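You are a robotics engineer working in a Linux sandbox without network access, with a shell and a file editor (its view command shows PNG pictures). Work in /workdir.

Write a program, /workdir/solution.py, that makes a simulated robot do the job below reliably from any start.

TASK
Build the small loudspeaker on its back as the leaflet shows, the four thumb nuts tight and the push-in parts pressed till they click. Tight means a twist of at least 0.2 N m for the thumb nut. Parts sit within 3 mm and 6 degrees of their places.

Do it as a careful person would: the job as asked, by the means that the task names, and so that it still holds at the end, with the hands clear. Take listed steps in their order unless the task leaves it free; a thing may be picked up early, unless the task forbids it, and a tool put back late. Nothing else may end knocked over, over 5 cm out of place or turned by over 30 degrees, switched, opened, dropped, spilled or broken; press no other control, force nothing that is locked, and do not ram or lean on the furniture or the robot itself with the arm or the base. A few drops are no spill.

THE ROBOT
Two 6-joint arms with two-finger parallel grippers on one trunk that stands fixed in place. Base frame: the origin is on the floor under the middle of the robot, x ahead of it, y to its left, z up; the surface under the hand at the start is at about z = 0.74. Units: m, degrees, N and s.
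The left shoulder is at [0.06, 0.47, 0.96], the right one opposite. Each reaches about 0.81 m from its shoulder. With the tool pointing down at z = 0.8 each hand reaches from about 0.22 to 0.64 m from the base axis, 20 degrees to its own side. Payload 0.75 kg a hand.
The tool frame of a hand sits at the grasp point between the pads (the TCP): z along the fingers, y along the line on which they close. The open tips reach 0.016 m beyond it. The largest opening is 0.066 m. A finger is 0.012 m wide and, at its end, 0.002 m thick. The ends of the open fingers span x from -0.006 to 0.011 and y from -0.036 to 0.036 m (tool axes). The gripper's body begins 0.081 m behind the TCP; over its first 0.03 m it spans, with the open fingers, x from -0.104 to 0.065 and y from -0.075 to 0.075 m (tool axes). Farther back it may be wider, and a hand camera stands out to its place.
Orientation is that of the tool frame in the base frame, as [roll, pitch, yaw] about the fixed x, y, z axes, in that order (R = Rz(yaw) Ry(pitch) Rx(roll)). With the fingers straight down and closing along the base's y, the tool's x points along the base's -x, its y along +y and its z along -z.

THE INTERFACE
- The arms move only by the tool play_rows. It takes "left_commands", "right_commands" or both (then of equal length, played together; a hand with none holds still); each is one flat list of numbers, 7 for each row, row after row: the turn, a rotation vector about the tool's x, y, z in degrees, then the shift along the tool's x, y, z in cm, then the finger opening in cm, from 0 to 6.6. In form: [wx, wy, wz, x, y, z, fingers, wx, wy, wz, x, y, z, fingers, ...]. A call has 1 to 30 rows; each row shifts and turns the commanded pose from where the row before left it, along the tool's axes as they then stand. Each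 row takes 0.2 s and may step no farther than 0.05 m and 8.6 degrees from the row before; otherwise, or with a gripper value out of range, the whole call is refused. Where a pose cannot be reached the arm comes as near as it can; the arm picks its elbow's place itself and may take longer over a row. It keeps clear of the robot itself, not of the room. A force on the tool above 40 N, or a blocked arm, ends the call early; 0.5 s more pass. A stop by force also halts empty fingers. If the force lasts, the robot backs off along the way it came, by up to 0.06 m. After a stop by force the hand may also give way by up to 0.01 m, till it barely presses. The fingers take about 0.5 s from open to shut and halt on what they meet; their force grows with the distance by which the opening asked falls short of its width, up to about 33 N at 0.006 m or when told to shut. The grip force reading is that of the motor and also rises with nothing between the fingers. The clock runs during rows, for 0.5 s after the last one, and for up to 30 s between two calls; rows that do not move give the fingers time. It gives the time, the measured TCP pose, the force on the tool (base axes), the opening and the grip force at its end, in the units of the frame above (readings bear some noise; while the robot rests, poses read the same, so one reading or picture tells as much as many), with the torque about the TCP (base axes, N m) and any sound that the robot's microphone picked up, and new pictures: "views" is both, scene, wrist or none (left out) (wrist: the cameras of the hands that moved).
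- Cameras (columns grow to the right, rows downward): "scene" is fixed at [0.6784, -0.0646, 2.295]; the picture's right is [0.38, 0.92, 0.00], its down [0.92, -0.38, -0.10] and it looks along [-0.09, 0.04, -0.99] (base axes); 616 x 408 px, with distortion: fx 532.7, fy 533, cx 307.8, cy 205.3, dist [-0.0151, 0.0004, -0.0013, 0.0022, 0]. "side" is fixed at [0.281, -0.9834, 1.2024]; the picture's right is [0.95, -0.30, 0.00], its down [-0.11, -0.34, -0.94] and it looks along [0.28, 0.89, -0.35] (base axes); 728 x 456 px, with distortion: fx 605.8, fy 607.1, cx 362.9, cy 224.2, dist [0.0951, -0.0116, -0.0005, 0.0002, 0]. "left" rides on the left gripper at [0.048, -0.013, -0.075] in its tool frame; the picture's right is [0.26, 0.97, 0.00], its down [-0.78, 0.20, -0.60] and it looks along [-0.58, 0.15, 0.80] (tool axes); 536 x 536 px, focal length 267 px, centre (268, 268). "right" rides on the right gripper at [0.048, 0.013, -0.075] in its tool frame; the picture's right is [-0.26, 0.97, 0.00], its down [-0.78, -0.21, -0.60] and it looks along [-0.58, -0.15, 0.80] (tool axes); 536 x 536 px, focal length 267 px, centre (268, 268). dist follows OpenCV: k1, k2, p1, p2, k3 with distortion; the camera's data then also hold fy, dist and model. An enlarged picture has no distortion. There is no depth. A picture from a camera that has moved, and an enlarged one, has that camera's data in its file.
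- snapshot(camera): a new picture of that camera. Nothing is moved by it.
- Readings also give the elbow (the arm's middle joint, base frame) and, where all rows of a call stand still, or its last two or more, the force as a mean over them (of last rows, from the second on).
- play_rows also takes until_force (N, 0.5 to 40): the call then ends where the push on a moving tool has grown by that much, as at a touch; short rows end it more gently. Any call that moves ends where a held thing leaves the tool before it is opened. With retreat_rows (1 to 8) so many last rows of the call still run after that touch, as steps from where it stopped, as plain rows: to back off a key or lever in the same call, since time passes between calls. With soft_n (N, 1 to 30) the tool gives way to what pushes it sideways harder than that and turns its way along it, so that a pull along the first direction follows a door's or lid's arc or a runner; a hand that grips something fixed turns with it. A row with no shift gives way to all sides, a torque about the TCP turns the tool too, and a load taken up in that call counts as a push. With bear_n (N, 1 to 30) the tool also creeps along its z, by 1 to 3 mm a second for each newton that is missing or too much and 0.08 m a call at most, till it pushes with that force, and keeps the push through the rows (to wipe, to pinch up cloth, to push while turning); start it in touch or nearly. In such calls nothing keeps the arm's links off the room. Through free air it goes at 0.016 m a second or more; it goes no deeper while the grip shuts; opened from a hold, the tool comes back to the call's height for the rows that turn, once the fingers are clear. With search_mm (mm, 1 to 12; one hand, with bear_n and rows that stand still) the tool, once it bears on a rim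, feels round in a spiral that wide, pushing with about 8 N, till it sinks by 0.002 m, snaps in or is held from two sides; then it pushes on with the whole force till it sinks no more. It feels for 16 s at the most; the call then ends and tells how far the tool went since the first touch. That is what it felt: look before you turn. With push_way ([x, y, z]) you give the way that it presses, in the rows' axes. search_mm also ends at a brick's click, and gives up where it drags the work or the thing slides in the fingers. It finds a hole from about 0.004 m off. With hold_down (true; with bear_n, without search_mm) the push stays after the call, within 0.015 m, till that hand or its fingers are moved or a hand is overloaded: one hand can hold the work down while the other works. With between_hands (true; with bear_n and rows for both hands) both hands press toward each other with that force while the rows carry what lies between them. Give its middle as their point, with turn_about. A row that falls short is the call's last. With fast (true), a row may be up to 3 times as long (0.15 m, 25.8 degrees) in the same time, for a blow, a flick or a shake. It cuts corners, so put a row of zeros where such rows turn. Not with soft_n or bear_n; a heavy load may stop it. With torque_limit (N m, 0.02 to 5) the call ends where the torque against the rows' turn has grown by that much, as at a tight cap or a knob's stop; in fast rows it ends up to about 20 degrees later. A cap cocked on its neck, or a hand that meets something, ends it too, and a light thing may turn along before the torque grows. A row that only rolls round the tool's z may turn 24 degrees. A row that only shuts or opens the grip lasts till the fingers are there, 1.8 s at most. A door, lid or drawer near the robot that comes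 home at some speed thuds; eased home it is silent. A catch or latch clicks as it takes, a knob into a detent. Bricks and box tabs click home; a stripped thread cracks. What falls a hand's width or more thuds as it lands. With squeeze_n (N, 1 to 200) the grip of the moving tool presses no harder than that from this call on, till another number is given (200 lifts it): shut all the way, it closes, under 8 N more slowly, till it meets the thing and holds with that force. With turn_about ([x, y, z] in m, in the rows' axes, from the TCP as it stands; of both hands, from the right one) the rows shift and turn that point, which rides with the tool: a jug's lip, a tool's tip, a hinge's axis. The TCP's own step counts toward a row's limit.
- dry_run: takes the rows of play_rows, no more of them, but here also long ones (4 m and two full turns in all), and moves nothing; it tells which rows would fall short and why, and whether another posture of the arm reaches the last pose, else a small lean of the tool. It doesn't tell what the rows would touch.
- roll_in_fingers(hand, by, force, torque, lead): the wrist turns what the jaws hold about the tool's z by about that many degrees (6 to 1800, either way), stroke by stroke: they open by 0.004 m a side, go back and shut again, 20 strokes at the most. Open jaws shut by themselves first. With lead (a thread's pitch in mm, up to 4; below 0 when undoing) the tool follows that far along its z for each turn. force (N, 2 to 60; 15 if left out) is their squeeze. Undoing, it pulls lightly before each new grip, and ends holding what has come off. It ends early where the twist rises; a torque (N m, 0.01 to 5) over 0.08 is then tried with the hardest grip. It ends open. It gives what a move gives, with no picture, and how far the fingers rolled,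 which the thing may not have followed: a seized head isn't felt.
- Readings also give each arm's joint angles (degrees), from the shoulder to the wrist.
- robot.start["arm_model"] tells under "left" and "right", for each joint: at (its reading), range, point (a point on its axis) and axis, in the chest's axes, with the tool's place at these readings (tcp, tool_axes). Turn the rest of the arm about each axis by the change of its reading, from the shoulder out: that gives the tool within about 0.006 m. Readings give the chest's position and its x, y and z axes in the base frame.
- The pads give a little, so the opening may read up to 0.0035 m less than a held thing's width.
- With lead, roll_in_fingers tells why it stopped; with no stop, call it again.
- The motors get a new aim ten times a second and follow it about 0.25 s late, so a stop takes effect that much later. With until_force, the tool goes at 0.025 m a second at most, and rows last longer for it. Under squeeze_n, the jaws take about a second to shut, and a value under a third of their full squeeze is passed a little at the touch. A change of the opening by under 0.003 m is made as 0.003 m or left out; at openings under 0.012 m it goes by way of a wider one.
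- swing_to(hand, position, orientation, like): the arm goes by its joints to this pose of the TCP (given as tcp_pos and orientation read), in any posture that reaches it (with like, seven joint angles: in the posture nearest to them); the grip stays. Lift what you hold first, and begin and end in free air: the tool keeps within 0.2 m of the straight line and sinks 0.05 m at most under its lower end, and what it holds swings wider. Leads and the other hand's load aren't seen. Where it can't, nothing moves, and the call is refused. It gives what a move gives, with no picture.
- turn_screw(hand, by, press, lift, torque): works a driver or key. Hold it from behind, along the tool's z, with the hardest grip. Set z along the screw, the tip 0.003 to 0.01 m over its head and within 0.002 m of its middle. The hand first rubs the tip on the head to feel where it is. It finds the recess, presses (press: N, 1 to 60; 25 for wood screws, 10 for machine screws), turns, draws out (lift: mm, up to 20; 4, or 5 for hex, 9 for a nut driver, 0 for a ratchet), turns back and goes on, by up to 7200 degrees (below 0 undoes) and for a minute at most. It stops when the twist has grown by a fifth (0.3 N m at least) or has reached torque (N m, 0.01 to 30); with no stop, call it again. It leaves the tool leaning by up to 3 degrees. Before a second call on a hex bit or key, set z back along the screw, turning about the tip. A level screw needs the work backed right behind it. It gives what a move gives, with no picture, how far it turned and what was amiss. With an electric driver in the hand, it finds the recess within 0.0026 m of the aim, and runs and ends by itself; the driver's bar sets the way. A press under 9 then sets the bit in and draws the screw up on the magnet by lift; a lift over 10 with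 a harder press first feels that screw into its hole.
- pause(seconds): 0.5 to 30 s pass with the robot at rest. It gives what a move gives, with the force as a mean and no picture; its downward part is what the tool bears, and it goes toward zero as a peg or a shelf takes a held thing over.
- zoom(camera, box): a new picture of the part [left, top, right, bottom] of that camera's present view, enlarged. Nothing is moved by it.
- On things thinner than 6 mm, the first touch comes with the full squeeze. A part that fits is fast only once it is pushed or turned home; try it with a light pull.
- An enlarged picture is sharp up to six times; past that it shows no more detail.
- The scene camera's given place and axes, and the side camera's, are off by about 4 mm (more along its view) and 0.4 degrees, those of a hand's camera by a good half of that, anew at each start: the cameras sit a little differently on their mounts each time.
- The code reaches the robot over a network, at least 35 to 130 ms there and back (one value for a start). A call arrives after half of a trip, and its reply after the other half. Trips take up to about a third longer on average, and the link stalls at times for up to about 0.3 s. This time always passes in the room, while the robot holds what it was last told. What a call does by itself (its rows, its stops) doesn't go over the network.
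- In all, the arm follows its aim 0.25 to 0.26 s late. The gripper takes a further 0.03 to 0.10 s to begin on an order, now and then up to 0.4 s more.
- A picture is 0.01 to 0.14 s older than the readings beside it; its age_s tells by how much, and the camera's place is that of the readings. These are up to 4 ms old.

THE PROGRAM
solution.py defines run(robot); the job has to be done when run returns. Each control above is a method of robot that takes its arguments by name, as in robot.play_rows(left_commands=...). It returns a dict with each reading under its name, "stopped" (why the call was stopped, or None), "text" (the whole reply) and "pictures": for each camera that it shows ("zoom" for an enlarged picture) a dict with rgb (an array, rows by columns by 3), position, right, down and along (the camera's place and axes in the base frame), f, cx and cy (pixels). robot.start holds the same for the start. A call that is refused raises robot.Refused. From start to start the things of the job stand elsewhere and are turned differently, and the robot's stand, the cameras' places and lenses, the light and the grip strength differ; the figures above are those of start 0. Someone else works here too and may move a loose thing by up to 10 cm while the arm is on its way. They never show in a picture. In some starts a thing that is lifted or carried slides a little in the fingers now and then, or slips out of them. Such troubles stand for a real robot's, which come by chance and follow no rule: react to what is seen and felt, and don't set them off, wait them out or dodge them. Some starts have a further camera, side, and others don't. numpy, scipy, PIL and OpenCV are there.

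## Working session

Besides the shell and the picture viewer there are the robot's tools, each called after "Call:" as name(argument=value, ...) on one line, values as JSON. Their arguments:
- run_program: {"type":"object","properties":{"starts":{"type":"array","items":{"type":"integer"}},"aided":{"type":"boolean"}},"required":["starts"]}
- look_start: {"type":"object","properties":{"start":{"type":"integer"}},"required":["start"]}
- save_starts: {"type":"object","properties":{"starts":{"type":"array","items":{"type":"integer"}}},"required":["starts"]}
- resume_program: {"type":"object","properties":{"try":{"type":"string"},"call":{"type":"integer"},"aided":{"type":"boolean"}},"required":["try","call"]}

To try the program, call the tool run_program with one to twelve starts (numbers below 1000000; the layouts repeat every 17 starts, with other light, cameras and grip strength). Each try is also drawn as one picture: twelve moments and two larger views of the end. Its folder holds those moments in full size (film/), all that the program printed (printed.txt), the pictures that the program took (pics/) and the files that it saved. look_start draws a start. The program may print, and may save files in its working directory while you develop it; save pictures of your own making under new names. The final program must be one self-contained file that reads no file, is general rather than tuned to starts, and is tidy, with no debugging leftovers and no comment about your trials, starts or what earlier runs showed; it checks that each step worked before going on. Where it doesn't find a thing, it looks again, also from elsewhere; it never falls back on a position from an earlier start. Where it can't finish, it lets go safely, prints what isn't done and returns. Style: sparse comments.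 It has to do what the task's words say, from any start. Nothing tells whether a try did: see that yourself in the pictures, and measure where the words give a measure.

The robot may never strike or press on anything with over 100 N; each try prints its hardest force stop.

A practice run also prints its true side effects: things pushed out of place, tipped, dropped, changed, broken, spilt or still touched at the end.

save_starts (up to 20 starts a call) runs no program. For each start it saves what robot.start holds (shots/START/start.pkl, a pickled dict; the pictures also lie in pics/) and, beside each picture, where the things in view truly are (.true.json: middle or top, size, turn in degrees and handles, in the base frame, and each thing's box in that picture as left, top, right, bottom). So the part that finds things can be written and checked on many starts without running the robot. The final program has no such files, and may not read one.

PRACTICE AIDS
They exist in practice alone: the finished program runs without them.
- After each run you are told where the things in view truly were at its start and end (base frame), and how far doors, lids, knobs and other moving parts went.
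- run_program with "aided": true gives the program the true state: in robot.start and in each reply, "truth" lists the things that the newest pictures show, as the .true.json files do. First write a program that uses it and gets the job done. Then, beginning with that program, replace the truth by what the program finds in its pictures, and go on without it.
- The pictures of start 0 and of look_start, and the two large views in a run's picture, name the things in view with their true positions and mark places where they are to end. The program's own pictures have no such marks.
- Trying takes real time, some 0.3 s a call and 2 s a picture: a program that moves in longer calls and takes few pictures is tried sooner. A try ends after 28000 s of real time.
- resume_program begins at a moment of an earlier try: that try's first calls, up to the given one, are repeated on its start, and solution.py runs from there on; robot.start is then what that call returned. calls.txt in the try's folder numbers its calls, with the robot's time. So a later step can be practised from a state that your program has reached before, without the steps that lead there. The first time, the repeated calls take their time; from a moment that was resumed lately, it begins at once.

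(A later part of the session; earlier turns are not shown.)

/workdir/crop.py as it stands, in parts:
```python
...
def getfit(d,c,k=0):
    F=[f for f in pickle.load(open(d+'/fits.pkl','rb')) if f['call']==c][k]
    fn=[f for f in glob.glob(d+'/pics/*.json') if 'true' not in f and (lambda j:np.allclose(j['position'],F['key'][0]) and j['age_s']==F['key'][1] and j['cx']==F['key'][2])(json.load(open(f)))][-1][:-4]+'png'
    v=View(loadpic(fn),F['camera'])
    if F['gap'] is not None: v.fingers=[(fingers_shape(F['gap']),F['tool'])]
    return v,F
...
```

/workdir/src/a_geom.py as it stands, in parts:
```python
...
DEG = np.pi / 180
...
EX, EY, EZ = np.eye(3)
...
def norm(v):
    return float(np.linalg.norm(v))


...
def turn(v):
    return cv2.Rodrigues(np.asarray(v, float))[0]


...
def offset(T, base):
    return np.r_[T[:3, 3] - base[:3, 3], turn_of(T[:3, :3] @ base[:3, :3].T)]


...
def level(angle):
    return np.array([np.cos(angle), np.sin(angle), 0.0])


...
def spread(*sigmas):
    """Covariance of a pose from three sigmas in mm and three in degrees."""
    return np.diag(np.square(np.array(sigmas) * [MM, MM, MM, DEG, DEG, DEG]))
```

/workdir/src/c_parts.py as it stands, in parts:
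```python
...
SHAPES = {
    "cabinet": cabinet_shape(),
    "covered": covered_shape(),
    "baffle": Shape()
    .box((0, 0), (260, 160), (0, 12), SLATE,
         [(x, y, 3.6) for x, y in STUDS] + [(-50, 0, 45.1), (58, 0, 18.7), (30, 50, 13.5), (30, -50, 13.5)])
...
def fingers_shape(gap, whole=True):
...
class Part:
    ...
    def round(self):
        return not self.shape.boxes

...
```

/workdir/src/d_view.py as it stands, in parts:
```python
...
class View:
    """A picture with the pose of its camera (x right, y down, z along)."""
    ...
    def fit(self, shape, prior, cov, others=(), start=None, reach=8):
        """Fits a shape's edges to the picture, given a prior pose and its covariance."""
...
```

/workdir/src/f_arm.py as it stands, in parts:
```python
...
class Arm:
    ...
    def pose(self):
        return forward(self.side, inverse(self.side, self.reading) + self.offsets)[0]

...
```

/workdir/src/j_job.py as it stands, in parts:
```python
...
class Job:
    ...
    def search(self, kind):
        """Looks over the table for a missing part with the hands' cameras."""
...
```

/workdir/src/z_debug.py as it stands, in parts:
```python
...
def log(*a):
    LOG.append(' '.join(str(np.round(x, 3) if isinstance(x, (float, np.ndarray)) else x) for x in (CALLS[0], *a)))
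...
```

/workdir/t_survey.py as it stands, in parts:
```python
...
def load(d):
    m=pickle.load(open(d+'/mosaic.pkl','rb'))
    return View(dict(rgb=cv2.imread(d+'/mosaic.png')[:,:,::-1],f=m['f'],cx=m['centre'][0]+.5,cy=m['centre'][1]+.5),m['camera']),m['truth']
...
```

```bash
cd /workdir && cat t42.py; python3 - <<'EOF'
import glob,re
for d in sorted(glob.glob('/workdir/runs/03[1-4]*')):
    L=open(d+'/log.txt').read().splitlines(); on=False; out=[]
    for l in L:
        w=l.split()
        if len(w)<2: continue
        if w[1]=='CHECKPOINT':
            if out: print(d[-12:].split('/')[-1],' '.join(out))
            out=[]; on=w[2]=='block'; fed=False
        if not on: continue
        if w[1] in('FED','WIGGLED'): out.append(w[1][0]+'%.1f'%float(w[3])); fed=True
        if w[1]=='MISS' and fed: out.append('M'+' '.join(w[5:8])); fed=False
        if w[1]=='AGAIN': out.append('AGAIN'); fed=False
        if w[1]=='SEATED': out.append('| S q%.2f '%float(w[3])+' '.join(w[4:9])); st=True
        if w[1]=='TRUTH' and w[2]=='block' and out and out[-1].startswith('| S'): out.append('T '+' '.join(w[5:6]+w[7:8]))
EOF
```

```text
import glob,re,sys
for d in sorted(glob.glob(f'runs/{sys.argv[1]}_start*')):
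    L=open(d+'/log.txt').read().splitlines()
    for i,l in enumerate(L):
        if 'SEATED '+sys.argv[2] in l:
            m=[k for k in range(max(0,i-30),i) if 'MISS '+sys.argv[2] in L[k]][-1:]
            print(d[10:],L[m[0]][:55] if m else '', '|', l[:70], L[i+1][-22:])
        if sys.argv[2]=='nut' and 'FED nut' in l:
            m=[k for k in range(i,i+30) if k<len(L) and 'MISS nut' in L[k]][:1]
            if m: print(d[10:],l,L[m[0]],L[m[0]+1][-18:])
033_start100 F0.7 F-2.1 M-1.6] [-0.4 -1.7 | S q0.85 [-1.4 0.6 -0.9] [-0.2 -1.0 T 0.762] 0
033_start100 F0.4 F-2.0 M-0.9] [0.0 1.7 | S q0.85 [-0.6 1.3 -1.1] [-0.5 1.4 T 0.762] 0
033_start101 F0.3 F-0.4 M-1.2] [-0.3 -0.5 | S q0.86 [-0.4 0.4 -0.7] [-0.9 0.0 T 0.762] 0
033_start101 F-0.6 F-1.5 M-0.9] [0.3 1.1 | S q0.83 [0.5 -0.3 -0.8] [0.2 1.1 T 0.762] 0
033_start85 F1.0 F-0.5 M-0.3] [-0.3 1.1 | S q0.92 [-0.8 -1.1 -0.4] [0.8 -0.0 T 0.762] 0
033_start85 F0.3 F-0.6 M-0.1] [-0.2 -1.2 | S q0.94 [0.8 0.6 -0.6] [0.0 0.8 T 0.762] 0
033_start86 F1.2 F-0.9 M-0.5] [0.3 0.4 | S q0.90 [-0.3 -0.8 -0.1] [-0.1 -0.0 T 0.762] 0
033_start87 F0.6 F-1.7 M-1.5] [0.0 0.5 | S q0.89 [-1.1 -0.4 -0.8] [0.1 -0.2 T 0.762] 0
033_start87 F2.9 W1.9 F1.4 M1.0] [-0.5 -1.1 | S q0.76 [-0.3 -0.9 -0.2] [0.5 0.5 T 0.762] 0
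033_start88 F0.3 F-1.0 M-1.0] [0.3 -0.1 | S q0.92 [-1.0 -0.8 -0.6] [0.4 -0.7 T 0.762] 0
033_start88 F0.4 F-0.9 M-1.0] [0.2 2.7 | S q0.84 [-0.4 0.5 -0.6] [0.2 0.6 T 0.762] 0
033_start89 F-0.0 F-0.4 M-0.6] [-0.0 -0.4 | S q0.84 [-0.8 0.2 -0.8] [0.1 -0.6 T 0.762] 0
033_start89 F0.9 F-0.4 M0.4] [-1.0 -0.5 | S q0.84 [-0.3 -1.1 0.1] [0.6 0.5 T 0.762] 0
033_start90 F1.5 F-1.1 M-1.2] [-0.4 -0.4 | S q0.82 [-0.4 0.6 -1.6] [0.6 1.6 T 0.762] 0
033_start90 F3.1 W2.1 W1.6 F1.3 M3.3] [-0.6 2.9 | S q0.73 [2.3 -4.1 3.4] [2.0 3.3 T 0.768] 0 F4.4 W3.3 W1.8 F1.1 M2.5] [-1.6 1.2 | S q0.62 [1.3 -3.6 3.2] [1.7 1.0 T 0.765] 8 F4.0 W3.7 W3.2 F3.0 W2.2 W0.5 M4.0] [-2.1 -2.9 | S q0.95 [4.0 -6.5 4.9] [0.8 2.0 T 0.768] 0 F1.4 F-1.9 M-1.1] [-0.2 -0.0 | S q0.80 [1.1 -0.9 -1.0] [0.4 1.0 T 0.762] 0
033_start94 F2.9 W1.9 F1.9 M1.5] [-0.8 -2.8 | S q0.71 [-0.9 -0.3 -3.2] [-0.6 -2.9 T 0.765] 9
033_start94 F0.0 F-0.3 M0.8] [-0.4 1.9 | S q0.88 [-0.8 -1.1 -0.1] [0.2 -1.5 T 0.762] 0
033_start96 F-0.1 F-0.9 M0.3] [-0.6 2.1 | S q0.89 [-0.7 -0.7 -0.3] [0.3 -0.3 T 0.762] 0
033_start96 F4.8 W3.8 W2.7 F1.6 M2.7] [-2.7 -1.7 | S q0.73 [1.4 -3.5 2.9] [1.7 1.6 T 0.765] 8 F0.0 F-0.6 M0.2] [-0.6 -1.1 | S q0.82 [-0.3 -0.4 -0.2] [0.1 0.2 T 0.762] 0
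033_start98 F-0.4 F-1.4 M-1.0] [-0.1 -0.3 | S q0.88 [-1.0 0.0 -0.6] [-0.2 -0.3 T 0.762] 0
033_start98 F3.9 W2.7 W-1.9 F-2.3 M-1.0] [-0.1 1.7 | S q0.85 [1.5 -0.3 -0.8] [-0.1 1.2 T 0.762] 0
033_start99 F0.4 F-1.1 M-0.8] [-0.2 -0.4 | S q0.83 [-0.9 0.8 -0.8] [-0.8 -0.8 T 0.762] 0
033_start99 F0.6 F-0.4 M-0.6] [1.3 0.4 | S q0.89 [0.8 -0.9 -0.5] [0.7 1.1 T 0.762] 0
034_start102 F4.7 W-0.1 F-0.2 M0.5] [-0.7 -2.8 | S q0.85 [-0.8 -0.8 -0.6] [0.3 -1.1 T 0.762] 0
034_start102 F0.5 F0.2 M-0.5] [-0.1 0.3 | S q0.83 [0.6 -1.0 -0.1] [0.5 0.9 T 0.762] 0
034_start104 F2.9 W-2.1 F-2.4 M-0.7] [-1.0 -0.2 | S q0.87 [-1.0 -0.4 -0.5] [-0.0 -0.7 T 0.762] 0
034_start104 F-0.2 F-0.8 M-0.6] [-0.8 0.0 | S q0.86 [0.3 -0.0 -0.5] [0.1 0.6 T 0.762] 0
034_start105 F2.6 W0.2 F0.2 M-0.2] [-0.9 4.7 | S q0.81 [1.3 -0.2 -1.4] [0.8 4.1 T 0.765] 9
034_start105 F0.2 F-0.6 M-0.8] [-0.9 -2.5 | S q0.92 [1.1 -0.4 -0.5] [0.4 1.0 T 0.762] 0
034_start106 F-0.7 F-1.4 M-1.2] [-0.5 -0.7 | S q0.85 [0.4 0.2 -2.6] [0.6 3.7 T 0.762] 0
034_start106 F0.6 F0.1 M0.4] [-0.7 -1.5 | S q0.89 [1.0 -0.9 -0.3] [0.3 0.8 T 0.762] 0
034_start107 F0.1 F-1.2 M-0.3] [-0.4 1.8 | S q0.89 [-1.2 -0.1 -0.8] [-0.0 -0.5 T 0.762] 0
034_start107 F-0.3 F-2.0 M-1.7] [0.2 2.4 | S q0.86 [0.8 0.3 -0.6] [0.3 0.9 T 0.762] 0
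034_start108 F-0.7 F-1.4 M0.1] [-0.2 2.1 | S q0.90 [-1.2 -0.3 -0.1] [0.3 0.1 T 0.762] 0
034_start108 F5.1 W-0.6 F-0.7 M0.4] [-0.3 0.3 | S q0.85 [0.6 1.2 -0.2] [-0.4 0.6 T 0.762] 0
034_start109 F-0.3 F-1.1 M-1.3] [0.5 -0.2 | S q0.90 [-0.9 -0.6 -0.0] [0.3 0.1 T 0.762] 0
034_start109 F0.3 F0.2 M0.1] [-0.5 -1.4 | S q0.85 [0.8 -0.4 -0.2] [0.3 0.9 T 0.762] 0
034_start110 F-0.6 F-1.4 M-1.0] [-0.5 -0.4 | S q0.83 [-0.7 -0.5 -0.9] [0.1 -0.8 T 0.762] 0
034_start110 F-0.5 F-1.1 M-1.0] [0.1 2.5 | S q0.84 [-0.2 -0.5 -0.2] [0.3 0.5 T 0.762] 0
034_start114 F0.4 F-1.4 M-0.6] [-0.4 0.5 | S q0.86 [-1.0 0.2 -0.8] [-0.3 -0.8 T 0.762] 0
034_start114 F0.1 F-0.6 M0.3] [-0.3 -0.9 | S q0.88 [1.0 -0.4 -0.3] [0.3 0.7 T 0.762] 0
034_start117 F-1.1 F-2.1 M-1.1] [-0.1 0.8 | S q0.85 [-1.1 -0.3 -0.6] [-0.0 -0.4 T 0.762] 0
034_start117 F-0.3 F-0.7 M-0.8] [-0.2 4.8 | S q0.81 [0.7 -0.5 -1.5] [-1.4 0.2 T 0.762] 0
034_start86 F-0.6 F-1.9 M-0.4] [0.4 -0.0 | S q0.89 [0.9 0.3 -0.3] [-0.2 0.7 T 0.762] 0
034_start86 F0.5 F-0.9 M-0.0] [0.4 0.1 | S q0.90 [-1.1 0.7 0.1] [-0.2 -0.9 T 0.762] 0
034_start94 F0.5 F-1.4 M-0.5] [-0.4 0.0 | S q0.87 [-0.1 0.3 -0.6] [-0.5 1.1 T 0.762] 0
034_start94 F0.4 F-1.3 M0.2] [-0.1 -0.1 | S q0.75 [4.4 -0.3 1.2] [-5.2 3.4 T 0.762] 0 F0.6 F-1.2 M-0.1] [0.1 1.0 | S q0.86 [-0.6 -0.3 -0.7] [0.8 -1.4 T 0.762] 0
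```

```bash
cd /workdir && cat > t48.py <<'EOF'
import glob,re,numpy as np
num=lambda s:[float(x) for x in re.findall(r'-?\d+\.?\d*',s)]
for d in sorted(glob.glob('/workdir/runs/03[3-4]*')):
    L=open(d+'/log.txt').read().splitlines()
    for i,l in enumerate(L):
        if ' FED block' in l and ' FED' not in L[i-2] and 'WIGGLED' not in L[i-2]:
            m=max(k for k in range(i) if 'MISS block' in L[k]); h=max(k for k in range(i) if 'hold block' in L[k])
            c=[k for k in range(i,len(L)) if 'TRUTH cabinet' in L[k]][0]
            C=num(L[c].split('cabinet')[1]); 
            if 'TRUTH block' not in L[m+1]: continue
            B=num(L[m+1].split('block')[1]); a=np.radians(C[3]); R=np.array([[np.cos(a),np.sin(a)],[-np.sin(a),np.cos(a)]])
            p=R@(np.array(B[:2])-C[:2])*1000; p-=(-50,23.75*np.sign(p[1]))
            f=float(l.split()[3])
            print(d[-8:],'***' if f>2 else '   ',f'{f:5.1f}',L[m].split('block')[1],'true',p.round(1),round((B[3]-C[3]+90)%180-90),'tilt',B[4],L[h].split('block')[1], L[m-1].split()[2])
EOF
python3 t48.py
```

```text
start100       0.7  [-0.0 0.6 -0.8] [-0.1 -0.1 0.0] true [-0.9 -0.5] -1 tilt 2.0  [-1.2  0.2 28.2] [ 0.037 -0.019 -0.999] left
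start100       0.4  [-1.8 1.2 -0.4] [0.0 3.4 -0.3] true [-1.2 -0.9] 0 tilt 1.0  [ 0.   0.4 26.4] [ 0.042 -0.001 -0.999] left
start101       0.3  [0.3 0.6 -0.2] [0.1 0.1 0.0] true [0.2 0.4] 0 tilt 1.0  [ 1.7 -0.  24.7] [ 0.006 -0.002 -1.   ] left
start101      -0.6  [-0.4 -0.7 -0.3] [1.0 3.0 -0.2] true [1.1 1.3] 1 tilt 0.0  [ 0.7 -0.1 26.2] [ 0.043  0.009 -0.999] left
_start85       1.0  [0.2 0.4 -0.1] [-0.0 0.8 -0.1] true [-1.   0.8] -1 tilt 3.0  [ 2.4  0.4 28.2] [ 0.031 -0.007 -1.   ] left
_start85       0.3  [0.7 0.5 -2.7] [-0.2 -0.6 0.1] true [0.  1.3] 0 tilt 3.0  [ 1.8  0.2 30.2] [ 0.041  0.003 -0.999] left
_start86       1.2  [-2.0 -1.1 -1.4] [-0.0 0.1 0.1] true [-1.4  1.6] 0 tilt 2.0  [ 2.1 -0.2 32.2] [ 0.007 -0.008 -1.   ] right
_start87       0.6  [0.2 0.1 -0.6] [0.4 0.4 0.2] true [ 0.6 -0.4] 0 tilt 4.0  [ 1.1  0.5 33. ] [ 0.01  -0.013 -1.   ] left
_start87 ***   2.9  [-0.9 2.4 -1.2] [0.1 -0.0 0.2] true [-0.6 -0.9] 1 tilt 4.0  [ 1.5 -0.9 27.4] [ 0.015  0.002 -1.   ] left
_start88       0.3  [0.2 -0.3 -0.7] [0.8 0.1 0.8] true [ 0.4 -1.1] 0 tilt 3.0  [ 1.2  0.3 27.8] [ 0.051 -0.017 -0.999] left
_start88       0.4  [0.7 0.5 -0.9] [0.1 0.7 -0.1] true [-0.4 -0.6] 0 tilt 1.0  [ 4.3  0.2 24.3] [-0.014 -0.006 -1.   ] left
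_start89      -0.0  [-0.4 -0.1 -0.1] [0.2 0.0 0.0] true [-1.2  0.9] -1 tilt 0.0  [ 3.8 -0.  27. ] [ 0.01  0.   -1.  ] left
_start89       0.9  [-0.4 0.4 -0.4] [0.1 -0.1 -0.1] true [ 6.2 -0.3] 0 tilt 2.0  [ 0.9 -0.2 21.9] [ 0.039  0.018 -0.999] left
_start90       1.5  [-0.6 -0.1 0.5] [0.3 0.1 0.0] true [ 0.4 -0.1] 0 tilt 1.0  [ 2.8 -0.1 26.5] [ 0.003  0.003 -1.   ] left
_start90 ***   3.1  [0.9 -2.4 -1.0] [-0.2 0.1 -0.4] true [2.6 1.4] 0 tilt 3.0  [-1.1  0.1 27.1] [ 0.043 -0.025 -0.999] left
_start90 ***   4.4  [1.1 -2.8 0.3] [-0.1 0.2 -0.1] true [4.  2.3] 0 tilt 4.0  [ 3.7 -0.  25.5] [-0.008 -0.009 -1.   ] left
_start90 ***   4.0  [0.2 -3.3 -1.0] [-0.1 0.3 0.1] true [4.  1.3] -1 tilt 3.0  [ 6.2 -0.2 27.2] [ 0.03  -0.001 -1.   ] left
_start90       1.4  [-0.9 -0.5 -0.9] [-0.1 0.3 0.2] true [1.  0.3] 0 tilt 4.0  [ 1.4 -0.3 23.7] [ 0.002  0.002 -1.   ] left
_start94 ***   2.9  [2.2 0.1 -0.2] [0.1 -0.1 0.0] true [ 0.  -2.3] 0 tilt 3.0  [-1.9  0.2 27.5] [ 0.043  0.008 -0.999] left
_start94       0.0  [-0.1 0.4 -0.2] [0.1 0.1 -0.2] true [1.  0.2] 0 tilt 3.0  [ 0.1  0.2 25.4] [ 0.042  0.006 -0.999] left
_start96      -0.1  [0.4 0.2 0.1] [-0.1 0.9 0.1] true [-0.3 -0.6] 0 tilt 3.0  [ 2.9 -0.  27.6] [ 0.035 -0.001 -0.999] left
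_start96 ***   4.8  [-1.8 -1.7 0.7] [-0.2 0.1 0.2] true [ 2.1 -1.2] 0 tilt 2.0  [ 5.  -0.5 27.9] [ 0.029  0.004 -1.   ] left
_start96       0.0  [-1.1 -0.7 0.2] [-0.1 -0.3 0.2] true [ 1.2 -0.2] 0 tilt 4.0  [ 1.6 -0.8 27. ] [ 0.011  0.013 -1.   ] left
_start98      -0.4  [0.3 0.0 0.4] [0.3 0.3 0.5] true [-0.4  1.6] 0 tilt 1.0  [ 2.8 -0.  26.9] [-0.002 -0.002 -1.   ] left
_start98 ***   3.9  [-0.6 0.2 -0.6] [-0.0 -0.8 -0.0] true [1.4 0.1] 0 tilt 1.0  [ 6.4 -0.1 25.2] [-0.032 -0.004 -0.999] left
_start99       0.4  [-0.3 0.8 -1.0] [-0.1 -0.6 -0.3] true [-0.8  0.1] 0 tilt 1.0  [ 3.5 -0.  26.1] [ 0.009 -0.    -1.   ] left
_start99       0.6  [0.4 -0.4 2.4] [2.1 -0.3 -0.0] true [1.7 0.8] 1 tilt 3.0  [ 0.2 -0.7 27.1] [ 0.054  0.042 -0.998] left
start102 ***   4.7  [0.6 -0.1 0.4] [-0.4 -0.1 0.2] true [0.4 1.9] 1 tilt 1.0  [ 3.7 -0.2 28.3] [-0.032  0.01  -0.999] left
start102       0.5  [-0.3 0.1 0.1] [0.3 -0.0 -0.0] true [0.6 0.4] 0 tilt 3.0  [ 2.3  0.3 31.4] [ 0.033 -0.015 -0.999] left
start104 ***   2.9  [-0.1 -0.3 1.5] [0.1 0.1 0.5] true [-0.9 -1.5] 0 tilt 3.0  [ 1. -0. 27.] [ 0.033 -0.005 -0.999] left
start104      -0.2  [-0.2 -0.3 1.4] [-0.7 0.7 -0.1] true [-0.2 -1. ] 0 tilt 2.0  [ 1.2 -0.  25.9] [ 0.028  0.002 -1.   ] left
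start105 ***   2.6  [-0.1 0.1 -1.6] [0.0 0.2 -0.2] true [-0.6 -1.1] 0 tilt 3.0  [ 2.3  0.1 32.5] [ 0.033  0.004 -0.999] left
start105       0.2  [0.9 -0.1 0.6] [-0.6 0.0 0.2] true [0.6 0.4] 1 tilt 3.0  [ 2.9 -0.2 23.2] [ 0.043  0.006 -0.999] left
start106      -0.7  [-0.0 -0.6 -0.0] [-0.5 -0.8 -0.2] true [1.5 0.3] 0 tilt 0.0  [ 2.8  0.  24. ] [ 0.009  0.001 -1.   ] left
start106       0.6  [0.7 0.3 2.6] [-0.2 -0.3 -0.1] true [0.2 0.8] 0 tilt 3.0  [ 1.4 -0.2 25.2] [ 0.04   0.009 -0.999] left
start107       0.1  [-0.1 -0.4 -0.2] [0.1 0.9 0.6] true [ 0.4 -1.1] 1 tilt 3.0  [ 0.4  0.2 27.3] [ 0.034 -0.001 -0.999] left
start107      -0.3  [-0.3 0.3 0.8] [0.2 3.0 -0.0] true [-0.4  0.4] 1 tilt 0.0  [ 1.7  0.1 24.5] [ 0.044 -0.001 -0.999] left
start108      -0.7  [0.1 0.6 -0.6] [0.5 0.8 0.2] true [-0.4 -0.8] 0 tilt 3.0  [ 2.2  0.2 27.4] [ 0.035 -0.008 -0.999] left
start108 ***   5.1  [0.2 0.4 -0.7] [-0.5 -0.8 -0.0] true [ 0.7 -0.3] 0 tilt 1.0  [ 3.9 -0.  27.2] [-0.028 -0.002 -1.   ] left
start109      -0.3  [-0.1 0.3 -0.6] [0.8 0.2 0.8] true [-0.6 -0.1] 0 tilt 3.0  [ 2.6  0.3 27.6] [ 0.043 -0.021 -0.999] left
start109       0.3  [0.6 0.3 1.4] [-0.2 -0.2 0.3] true [0.6 1.4] 0 tilt 3.0  [ 2.  -0.1 26.6] [ 0.044  0.001 -0.999] left
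start110      -0.6  [-0.3 -0.6 -0.4] [-0.2 0.1 -0.0] true [0.8 0. ] 0 tilt 1.0  [ 1.6  0.  26.3] [ 0.011 -0.001 -1.   ] left
start110      -0.5  [0.6 0.3 -1.0] [0.2 -0.1 0.2] true [-0.8 -1.5] 1 tilt 1.0  [ 4.8 -0.  25.1] [-0.029 -0.004 -1.   ] left
start114       0.4  [0.3 -0.0 -0.9] [-0.2 -0.5 0.1] true [ 0.  -0.2] 1 tilt 2.0  [ 2.1  0.3 27.5] [ 0.022 -0.002 -1.   ] left
start114       0.1  [0.4 -0.1 0.6] [-0.1 -0.3 0.0] true [0.  0.3] 1 tilt 3.0  [ 1.  -0.  26.4] [ 0.046  0.01  -0.999] left
start117      -1.1  [0.2 0.5 0.1] [0.2 -0.1 0.3] true [-0.9 -0.5] 0 tilt 3.0  [ 1.4  0.2 33.1] [ 0.    -0.005 -1.   ] left
start117      -0.3  [0.6 0.3 0.7] [-0.2 2.8 -0.1] true [-0.1  2. ] 0 tilt 3.0  [ 2.7  0.1 24.9] [-0.016 -0.004 -1.   ] left
_start86      -0.6  [-0.4 0.3 0.0] [0.7 -0.2 -0.1] true [ 1.1 -0.6] 0 tilt 2.0  [ 3.2  0.  26.4] [ 0.024  0.001 -1.   ] right
_start86       0.5  [-0.2 -0.2 0.4] [-0.5 0.0 -0.1] true [-0.2  0. ] 0 tilt 3.0  [ 1.4 -0.2 26.4] [ 0.038  0.002 -0.999] right
_start94       0.5  [-0.1 -0.0 -0.2] [0.0 -0.2 0.0] true [-1.  -0.3] 0 tilt 2.0  [ 3.   0.1 26.5] [ 0.026 -0.007 -1.   ] left
_start94       0.4  [0.5 0.3 -0.4] [-0.0 -1.1 -0.2] true [0.  0.2] 0 tilt 1.0  [ 2.4  0.2 27.1] [ 0.031 -0.    -1.   ] left
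_start94       0.6  [0.2 0.1 -1.8] [-0.2 -0.2 -0.1] true [0.  0.2] 0 tilt 4.0  [ 1.1 -0.3 24.3] [ 0.037  0.001 -0.999] right
```

```bash
cd /workdir && cat crop.py dev.py | head -70
```

```text
"""crop.py rundir cols size call[:raw] ...: crops round the fitted non-anchor part, raw beside overlay"""
exec(open('/workdir/dev.py').read())
log_fit=lambda *a:None
def getfit(d,c,k=0):
    F=[f for f in pickle.load(open(d+'/fits.pkl','rb')) if f['call']==c][k]
    fn=[f for f in glob.glob(d+'/pics/*.json') if 'true' not in f and (lambda j:np.allclose(j['position'],F['key'][0]) and j['age_s']==F['key'][1] and j['cx']==F['key'][2])(json.load(open(f)))][-1][:-4]+'png'
    v=View(loadpic(fn),F['camera'])
    if F['gap'] is not None: v.fingers=[(fingers_shape(F['gap']),F['tool'])]
    return v,F
if __name__=='__main__':
    d=sys.argv[1]; ims=[]; size=int(sys.argv[3])
    for a in sys.argv[4:]:
        c,k=(a+':0').split(':')[:2]; v,F=getfit(d,int(c),int(k)); sh=SHAPES[F['kind']]
        uv=np.clip(v.project(apply(F["pose"],CLOUDS[F["kind"]]))[0],0,v.size); c0=(uv.min(0)+uv.max(0))/2; w=min(np.ptp(uv,axis=0).max()*.7,268); s=size/2/w
        im=cv2.warpAffine((255*(v.rgb[:,:,::-1]/255)**.7).astype(np.uint8),np.array([[s,0,size/2-s*c0[0]],[0,s,size/2-s*c0[1]]]),(size,size),flags=cv2.INTER_CUBIC); ims.append(im.copy())
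        P,nn,st=v.edges(sh,F['pose'],[(SHAPES[k],T) for k,T in F['others']]); u=v.project(apply(F['pose'],P))[0]; pl,di=v.candidates(u,nn,st,3,.7); ok=((np.abs(pl)<1.2)*di).max(1)>.2
        for p,o in zip((u-c0)*s+size/2,ok): cv2.circle(im,tuple(int(x) for x in p*16),20,(0,255,0) if o else (255,0,255),-1,cv2.LINE_AA,4)
        ims.append(im)
    sheet(ims,int(sys.argv[2]))
import pickle,json,glob,os,sys,time
for f in sorted(glob.glob('/workdir/src/[a-z]_*.py')): exec(open(f).read())
np.set_printoptions(precision=2, suppress=True, linewidth=200)
KIND={'speaker cabinet':'cabinet','damping block':'block','speaker baffle':'baffle','crossover board':'board','thumb nut':'nut','woofer':'woofer','tweeter':'tweeter','bass vent':'vent','level knob':'knob'}
def loadpic(f):
    p=json.load(open(f[:-3]+'json')); p['rgb']=cv2.imread(f)[:,:,::-1].copy(); return p
def truepose(t):
    k=KIND[t['name']]; c=np.array(t['centre'])
    if k=='vent' and t['tilt']>45:
        R=turn(EZ*(t['yaw']+180)*DEG)@turn(EY*t['tilt']*DEG); return pose(c-R[:,2]*.0255,R)
    return flat_pose(c[0],c[1],c[2]-t['size'][2]/2 if k=='baffle' else t['foot_top_z'][0],t['yaw']*DEG)
def draw(v,items,scale=1,crop=None):
    im=cv2.resize(v.rgb.astype(np.uint8)[:,:,::-1],None,fx=scale,fy=scale,interpolation=cv2.INTER_CUBIC).copy()
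    U=[]
    for shape,T,others in items:
        P,n,st=v.edges(shape,T,others)
        if len(P)==0: continue
        uv=v.project(apply(T,P))[0]; pl,di=v.candidates(uv,n,st,3,.7); ok=((np.abs(pl)<1.2)*di).max(1)>.2
        U.append((uv+.5)*scale)
        for u,o in zip((uv+.5)*scale-.5,ok): cv2.circle(im,tuple(int(x) for x in u*16),14,(0,255,0) if o else (255,0,255),-1,cv2.LINE_AA,4)
    if crop and not U: return cv2.resize(im,(crop,crop))
    if crop and U:
        U=np.vstack(U); c=(U.min(0)+U.max(0))/2; w=np.ptp(U,axis=0).max()*.6+10
        s=crop/2/w; im=cv2.warpAffine(im,np.array([[s,0,crop/2-s*c[0]],[0,s,crop/2-s*c[1]]]),(crop,crop),flags=cv2.INTER_AREA)
    return im
def sheet(ims,cols,out='/tmp/m.png'):
    h=max(i.shape[0] for i in ims); w=max(i.shape[1] for i in ims)
    M=np.zeros(((len(ims)+cols-1)//cols*h,cols*w,3),np.uint8)
    for k,i in enumerate(ims): r,c=divmod(k,cols); M[r*h:r*h+i.shape[0],c*w:c*w+i.shape[1]]=i
    cv2.imwrite(out,M)
def tcp(r,h): return pose(r[h+'_tcp_pos'],Rotation.from_euler('xyz',r[h+'_orientation'],degrees=True).as_matrix())
def run_views(d):
    """yield (index, camera name, picture, last reading)"""
    L=pickle.load(open(d+'/log.pkl','rb')); fs=sorted(glob.glob(d+'/pics/*.png')); last=L[0][2]
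    J={f:json.load(open(f[:-3]+'json')) for f in fs}
    for i,(n,kw,r) in enumerate(L):
        if 'left_tcp_pos' in r: last=r
        for c,p in r['pictures'].items():
            for f in fs:
                if f.endswith(c+'.png') and np.allclose(J[f]['position'],p['position']) and J[f]['cx']==p['cx'] and J[f]['age_s']==p['age_s']:
                    yield i,kw.get('camera',c),f,last,L[0][2]; break
from scipy.spatial import cKDTree
def bundle(kind,views,poses,cov,iters=(5,5,4,3,2,2),fixed=(),priors=None):
    par=dict(PAR[kind]); keys=[k for k in par if k not in fixed]; par0=dict(par); priors=priors or list(poses)
    for reach in iters:
        s=make(kind,par); S=[make(kind,{**par,k:par[k]+1e-3}) for k in keys]
        Hs=np.eye(len(keys))*.05; gs=np.array([par0[k]-par[k] for k in keys])*.05; Q=[]
        for i,v in enumerate(views):
            F=v.fit(s,priors[i],cov,start=poses[i],reach=4); T=poses[i]=F.pose; Q.append(F.quality)
            P,n,st=v.edges(s,T)
            if len(P)<8: continue
```

```bash
cd /workdir && cat > t49.py <<'EOF'
__name__='x'
exec(open('/workdir/crop.py').read())
import re
cases=[]
for d in sorted(glob.glob('runs/03[0-4]_start*')):
    if not os.path.exists(d+'/fits.pkl'): continue
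    L=open(d+'/log.txt').read().splitlines(); FF=pickle.load(open(d+'/fits.pkl','rb'))
    for i,l in enumerate(L):
        if 'SEATED block' in l and 'TRUTH block' in L[i+1]:
            c=int(l.split()[0]); w=L[i+1].split(); k=[j for j,f in enumerate([f for f in FF if f['call']==c]) if f['kind']=='block'][0]
            try: v,F=getfit(d,c,k)
            except IndexError: continue
            cases.append((d[5:],c,float(w[5][:-1]),float(w[7]),v,F))
pickle.dump([(a,b,c,e,dict(rgb=np.uint8(v.rgb),f=v.f,cx=v.centre[0]+.5,cy=v.centre[1]+.5),F) for a,b,c,e,v,F in cases],open('/tmp/blocks.pkl','wb'))
print(len(cases),[(a,b,c,e) for a,b,c,e,_,_ in cases if c>0.7635])
EOF
python3 t49.py
```

```text
78 [('030_start69', 198, 0.765, 9.0), ('030_start73', 191, 0.765, 9.0), ('033_start90', 195, 0.768, 0.0), ('033_start90', 239, 0.765, 8.0), ('033_start90', 287, 0.768, 0.0), ('033_start94', 116, 0.765, 9.0), ('033_start96', 170, 0.765, 8.0), ('034_start105', 145, 0.765, 9.0)]
```

```bash
cd /workdir && cat > t50.py <<'EOF'
exec(open('/workdir/dev.py').read())
log_fit=lambda *a:None
for name,c,z,tilt,pic,F in pickle.load(open('/tmp/blocks.pkl','rb')):
    v=View(pic,F['camera']); v.fingers=[(fingers_shape(F['gap']),F['tool'])]; oth=[(SHAPES[k],T) for k,T in F['others']]; T=F['prior']; sh=SHAPES['block']
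    cov=spread(1.3,1.3,0.5,0.7,0.7,2)
    f0=v.fit(sh,T,cov,oth); qs=[]
    for a in (0,90,180,270):
        d=level(a*DEG); P=T@pose(d*0.003+EZ*0.003,turn(np.cross(d,EZ)*(8.5 if a%180 else 7)*DEG))
        qs.append(v.fit(sh,P,cov,oth).quality)
    w=v.fit(sh,T,spread(2,2,2,6,6,2),oth); m=offset(w.pose,T)
    print(name,c,'***' if z>.7635 else '   ','q0 %.2f'%f0.quality,np.round(qs,2),'d %.2f'%(max(qs)-f0.quality),'| wide %.2f'%w.quality,'z %.1f tilt %.1f'%(m[2]*1000,norm(m[3:5])/DEG))
EOF
python3 t50.py | awk '{print}' | sort -k12,12 | awk '{print}' > /tmp/o.txt; python3 - <<'EOF'
import re
L=open('/tmp/o.txt').read().splitlines()
L.sort(key=lambda l:-float(re.search(r' d (\S+)',l).group(1)))
print('\n'.join(L[:26]))
EOF
```

```text
033_start90 287 *** q0 0.49 [0.36 0.63 0.37 0.5 ] d 0.15 | wide 0.68 z 1.9 tilt 7.6
030_start69 198 *** q0 0.53 [0.42 0.67 0.55 0.47] d 0.14 | wide 0.82 z -0.2 tilt 5.9
033_start90 239 *** q0 0.51 [0.62 0.43 0.43 0.38] d 0.12 | wide 0.64 z 0.6 tilt 7.0
030_start73 191 *** q0 0.60 [0.49 0.72 0.49 0.25] d 0.11 | wide 0.84 z -0.6 tilt 5.4
033_start94 116 *** q0 0.57 [0.47 0.67 0.42 0.42] d 0.11 | wide 0.80 z 0.1 tilt 6.5
034_start105 145 *** q0 0.66 [0.44 0.72 0.49 0.53] d 0.06 | wide 0.85 z -0.2 tilt 5.5
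033_start96 170 *** q0 0.62 [0.66 0.44 0.52 0.48] d 0.05 | wide 0.64 z 2.8 tilt 6.5
030_start76 190     q0 0.82 [0.7  0.6  0.82 0.66] d 0.01 | wide 0.81 z -0.6 tilt 1.4
033_start90 195 *** q0 0.53 [0.52 0.48 0.51 0.54] d 0.01 | wide 0.53 z 1.8 tilt 6.2
033_start87 215     q0 0.65 [0.48 0.65 0.64 0.39] d -0.01 | wide 0.78 z -0.4 tilt 0.8
034_start102 205     q0 0.81 [0.78 0.43 0.61 0.42] d -0.02 | wide 0.83 z -0.2 tilt 1.0
034_start94 157     q0 0.80 [0.54 0.48 0.78 0.44] d -0.02 | wide 0.90 z -0.7 tilt 1.8
030_start72 203     q0 0.68 [0.5  0.55 0.65 0.4 ] d -0.02 | wide 0.82 z -0.2 tilt 0.6
030_start70 218     q0 0.75 [0.51 0.72 0.66 0.53] d -0.03 | wide 0.94 z -1.4 tilt 3.9
034_start110 160     q0 0.69 [0.49 0.66 0.64 0.5 ] d -0.03 | wide 0.84 z -0.3 tilt 0.7
030_start69 241     q0 0.82 [0.78 0.53 0.61 0.47] d -0.04 | wide 0.85 z -0.3 tilt 1.0
030_start78 139     q0 0.78 [0.7  0.47 0.73 0.41] d -0.05 | wide 0.88 z -0.3 tilt 0.4
033_start89 198     q0 0.85 [0.62 0.55 0.81 0.62] d -0.05 | wide 0.85 z -0.3 tilt 1.4
030_start68 233     q0 0.84 [0.78 0.56 0.54 0.37] d -0.06 | wide 0.85 z 0.2 tilt 0.3
030_start82 289     q0 0.80 [0.74 0.52 0.55 0.49] d -0.06 | wide 0.81 z -0.6 tilt 1.3
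030_start68 185     q0 0.80 [0.62 0.45 0.73 0.45] d -0.07 | wide 0.80 z -0.1 tilt 1.9
030_start75 179     q0 0.82 [0.59 0.55 0.75 0.43] d -0.07 | wide 0.84 z -0.6 tilt 1.7
033_start96 213     q0 0.76 [0.69 0.46 0.49 0.59] d -0.07 | wide 0.82 z -0.4 tilt 0.4
034_start117 215     q0 0.76 [0.69 0.39 0.43 0.41] d -0.07 | wide 0.78 z -1.4 tilt 1.0
034_start86 202     q0 0.88 [0.57 0.5  0.81 0.5 ] d -0.07 | wide 0.89 z 0.2 tilt 0.7
030_start74 129     q0 0.86 [0.62 0.51 0.79 0.56] d -0.08 | wide 0.89 z 0.1 tilt 1.2
```

```bash
cd /workdir && python3 - <<'EOF'
import re
L=open('/tmp/o.txt').read().splitlines()
L.sort(key=lambda l:-float(l.split()[-1]))
print('\n'.join(L[:20]))
import numpy as np
print(np.percentile([float(re.search(r'q0 (\S+)',l).group(1)) for l in L if '***' not in l],[0,5,25,50]))
print(np.percentile([float(re.search(r'wide (\S+)',l).group(1)) for l in L if '***' not in l],[0,5,25,50]))
print(np.percentile([float(re.search(r' z (\S+)',l).group(1)) for l in L if '***' not in l],[0,5,50,95,100]))
EOF
```

```text
033_start90 287 *** q0 0.49 [0.36 0.63 0.37 0.5 ] d 0.15 | wide 0.68 z 1.9 tilt 7.6
033_start90 239 *** q0 0.51 [0.62 0.43 0.43 0.38] d 0.12 | wide 0.64 z 0.6 tilt 7.0
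033_start94 116 *** q0 0.57 [0.47 0.67 0.42 0.42] d 0.11 | wide 0.80 z 0.1 tilt 6.5
033_start96 170 *** q0 0.62 [0.66 0.44 0.52 0.48] d 0.05 | wide 0.64 z 2.8 tilt 6.5
033_start90 195 *** q0 0.53 [0.52 0.48 0.51 0.54] d 0.01 | wide 0.53 z 1.8 tilt 6.2
030_start72 164     q0 0.88 [0.53 0.54 0.73 0.58] d -0.15 | wide 0.91 z -1.6 tilt 6.0
030_start69 198 *** q0 0.53 [0.42 0.67 0.55 0.47] d 0.14 | wide 0.82 z -0.2 tilt 5.9
034_start106 171     q0 0.82 [0.49 0.63 0.58 0.58] d -0.18 | wide 0.90 z -1.8 tilt 5.8
033_start90 161     q0 0.85 [0.52 0.62 0.65 0.61] d -0.20 | wide 0.92 z -1.4 tilt 5.7
034_start105 145 *** q0 0.66 [0.44 0.72 0.49 0.53] d 0.06 | wide 0.85 z -0.2 tilt 5.5
030_start73 191 *** q0 0.60 [0.49 0.72 0.49 0.25] d 0.11 | wide 0.84 z -0.6 tilt 5.4
030_start70 218     q0 0.75 [0.51 0.72 0.66 0.53] d -0.03 | wide 0.94 z -1.4 tilt 3.9
033_start100 135     q0 0.86 [0.54 0.36 0.5  0.42] d -0.32 | wide 0.77 z -1.2 tilt 2.6
030_start68 185     q0 0.80 [0.62 0.45 0.73 0.45] d -0.07 | wide 0.80 z -0.1 tilt 1.9
034_start94 157     q0 0.80 [0.54 0.48 0.78 0.44] d -0.02 | wide 0.90 z -0.7 tilt 1.8
030_start75 179     q0 0.82 [0.59 0.55 0.75 0.43] d -0.07 | wide 0.84 z -0.6 tilt 1.7
030_start78 176     q0 0.86 [0.51 0.55 0.75 0.62] d -0.11 | wide 0.89 z -0.9 tilt 1.7
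033_start94 138     q0 0.86 [0.6  0.49 0.77 0.53] d -0.09 | wide 0.90 z -0.1 tilt 1.7
030_start73 478     q0 0.89 [0.6  0.59 0.75 0.5 ] d -0.14 | wide 0.91 z -0.6 tilt 1.6
030_start76 190     q0 0.82 [0.7  0.6  0.82 0.66] d 0.01 | wide 0.81 z -0.6 tilt 1.4
[0.65   0.75   0.8225 0.86  ]
[0.77   0.789  0.8425 0.87  ]
[-1.8 -1.4 -0.5  0.1  0.3]
```

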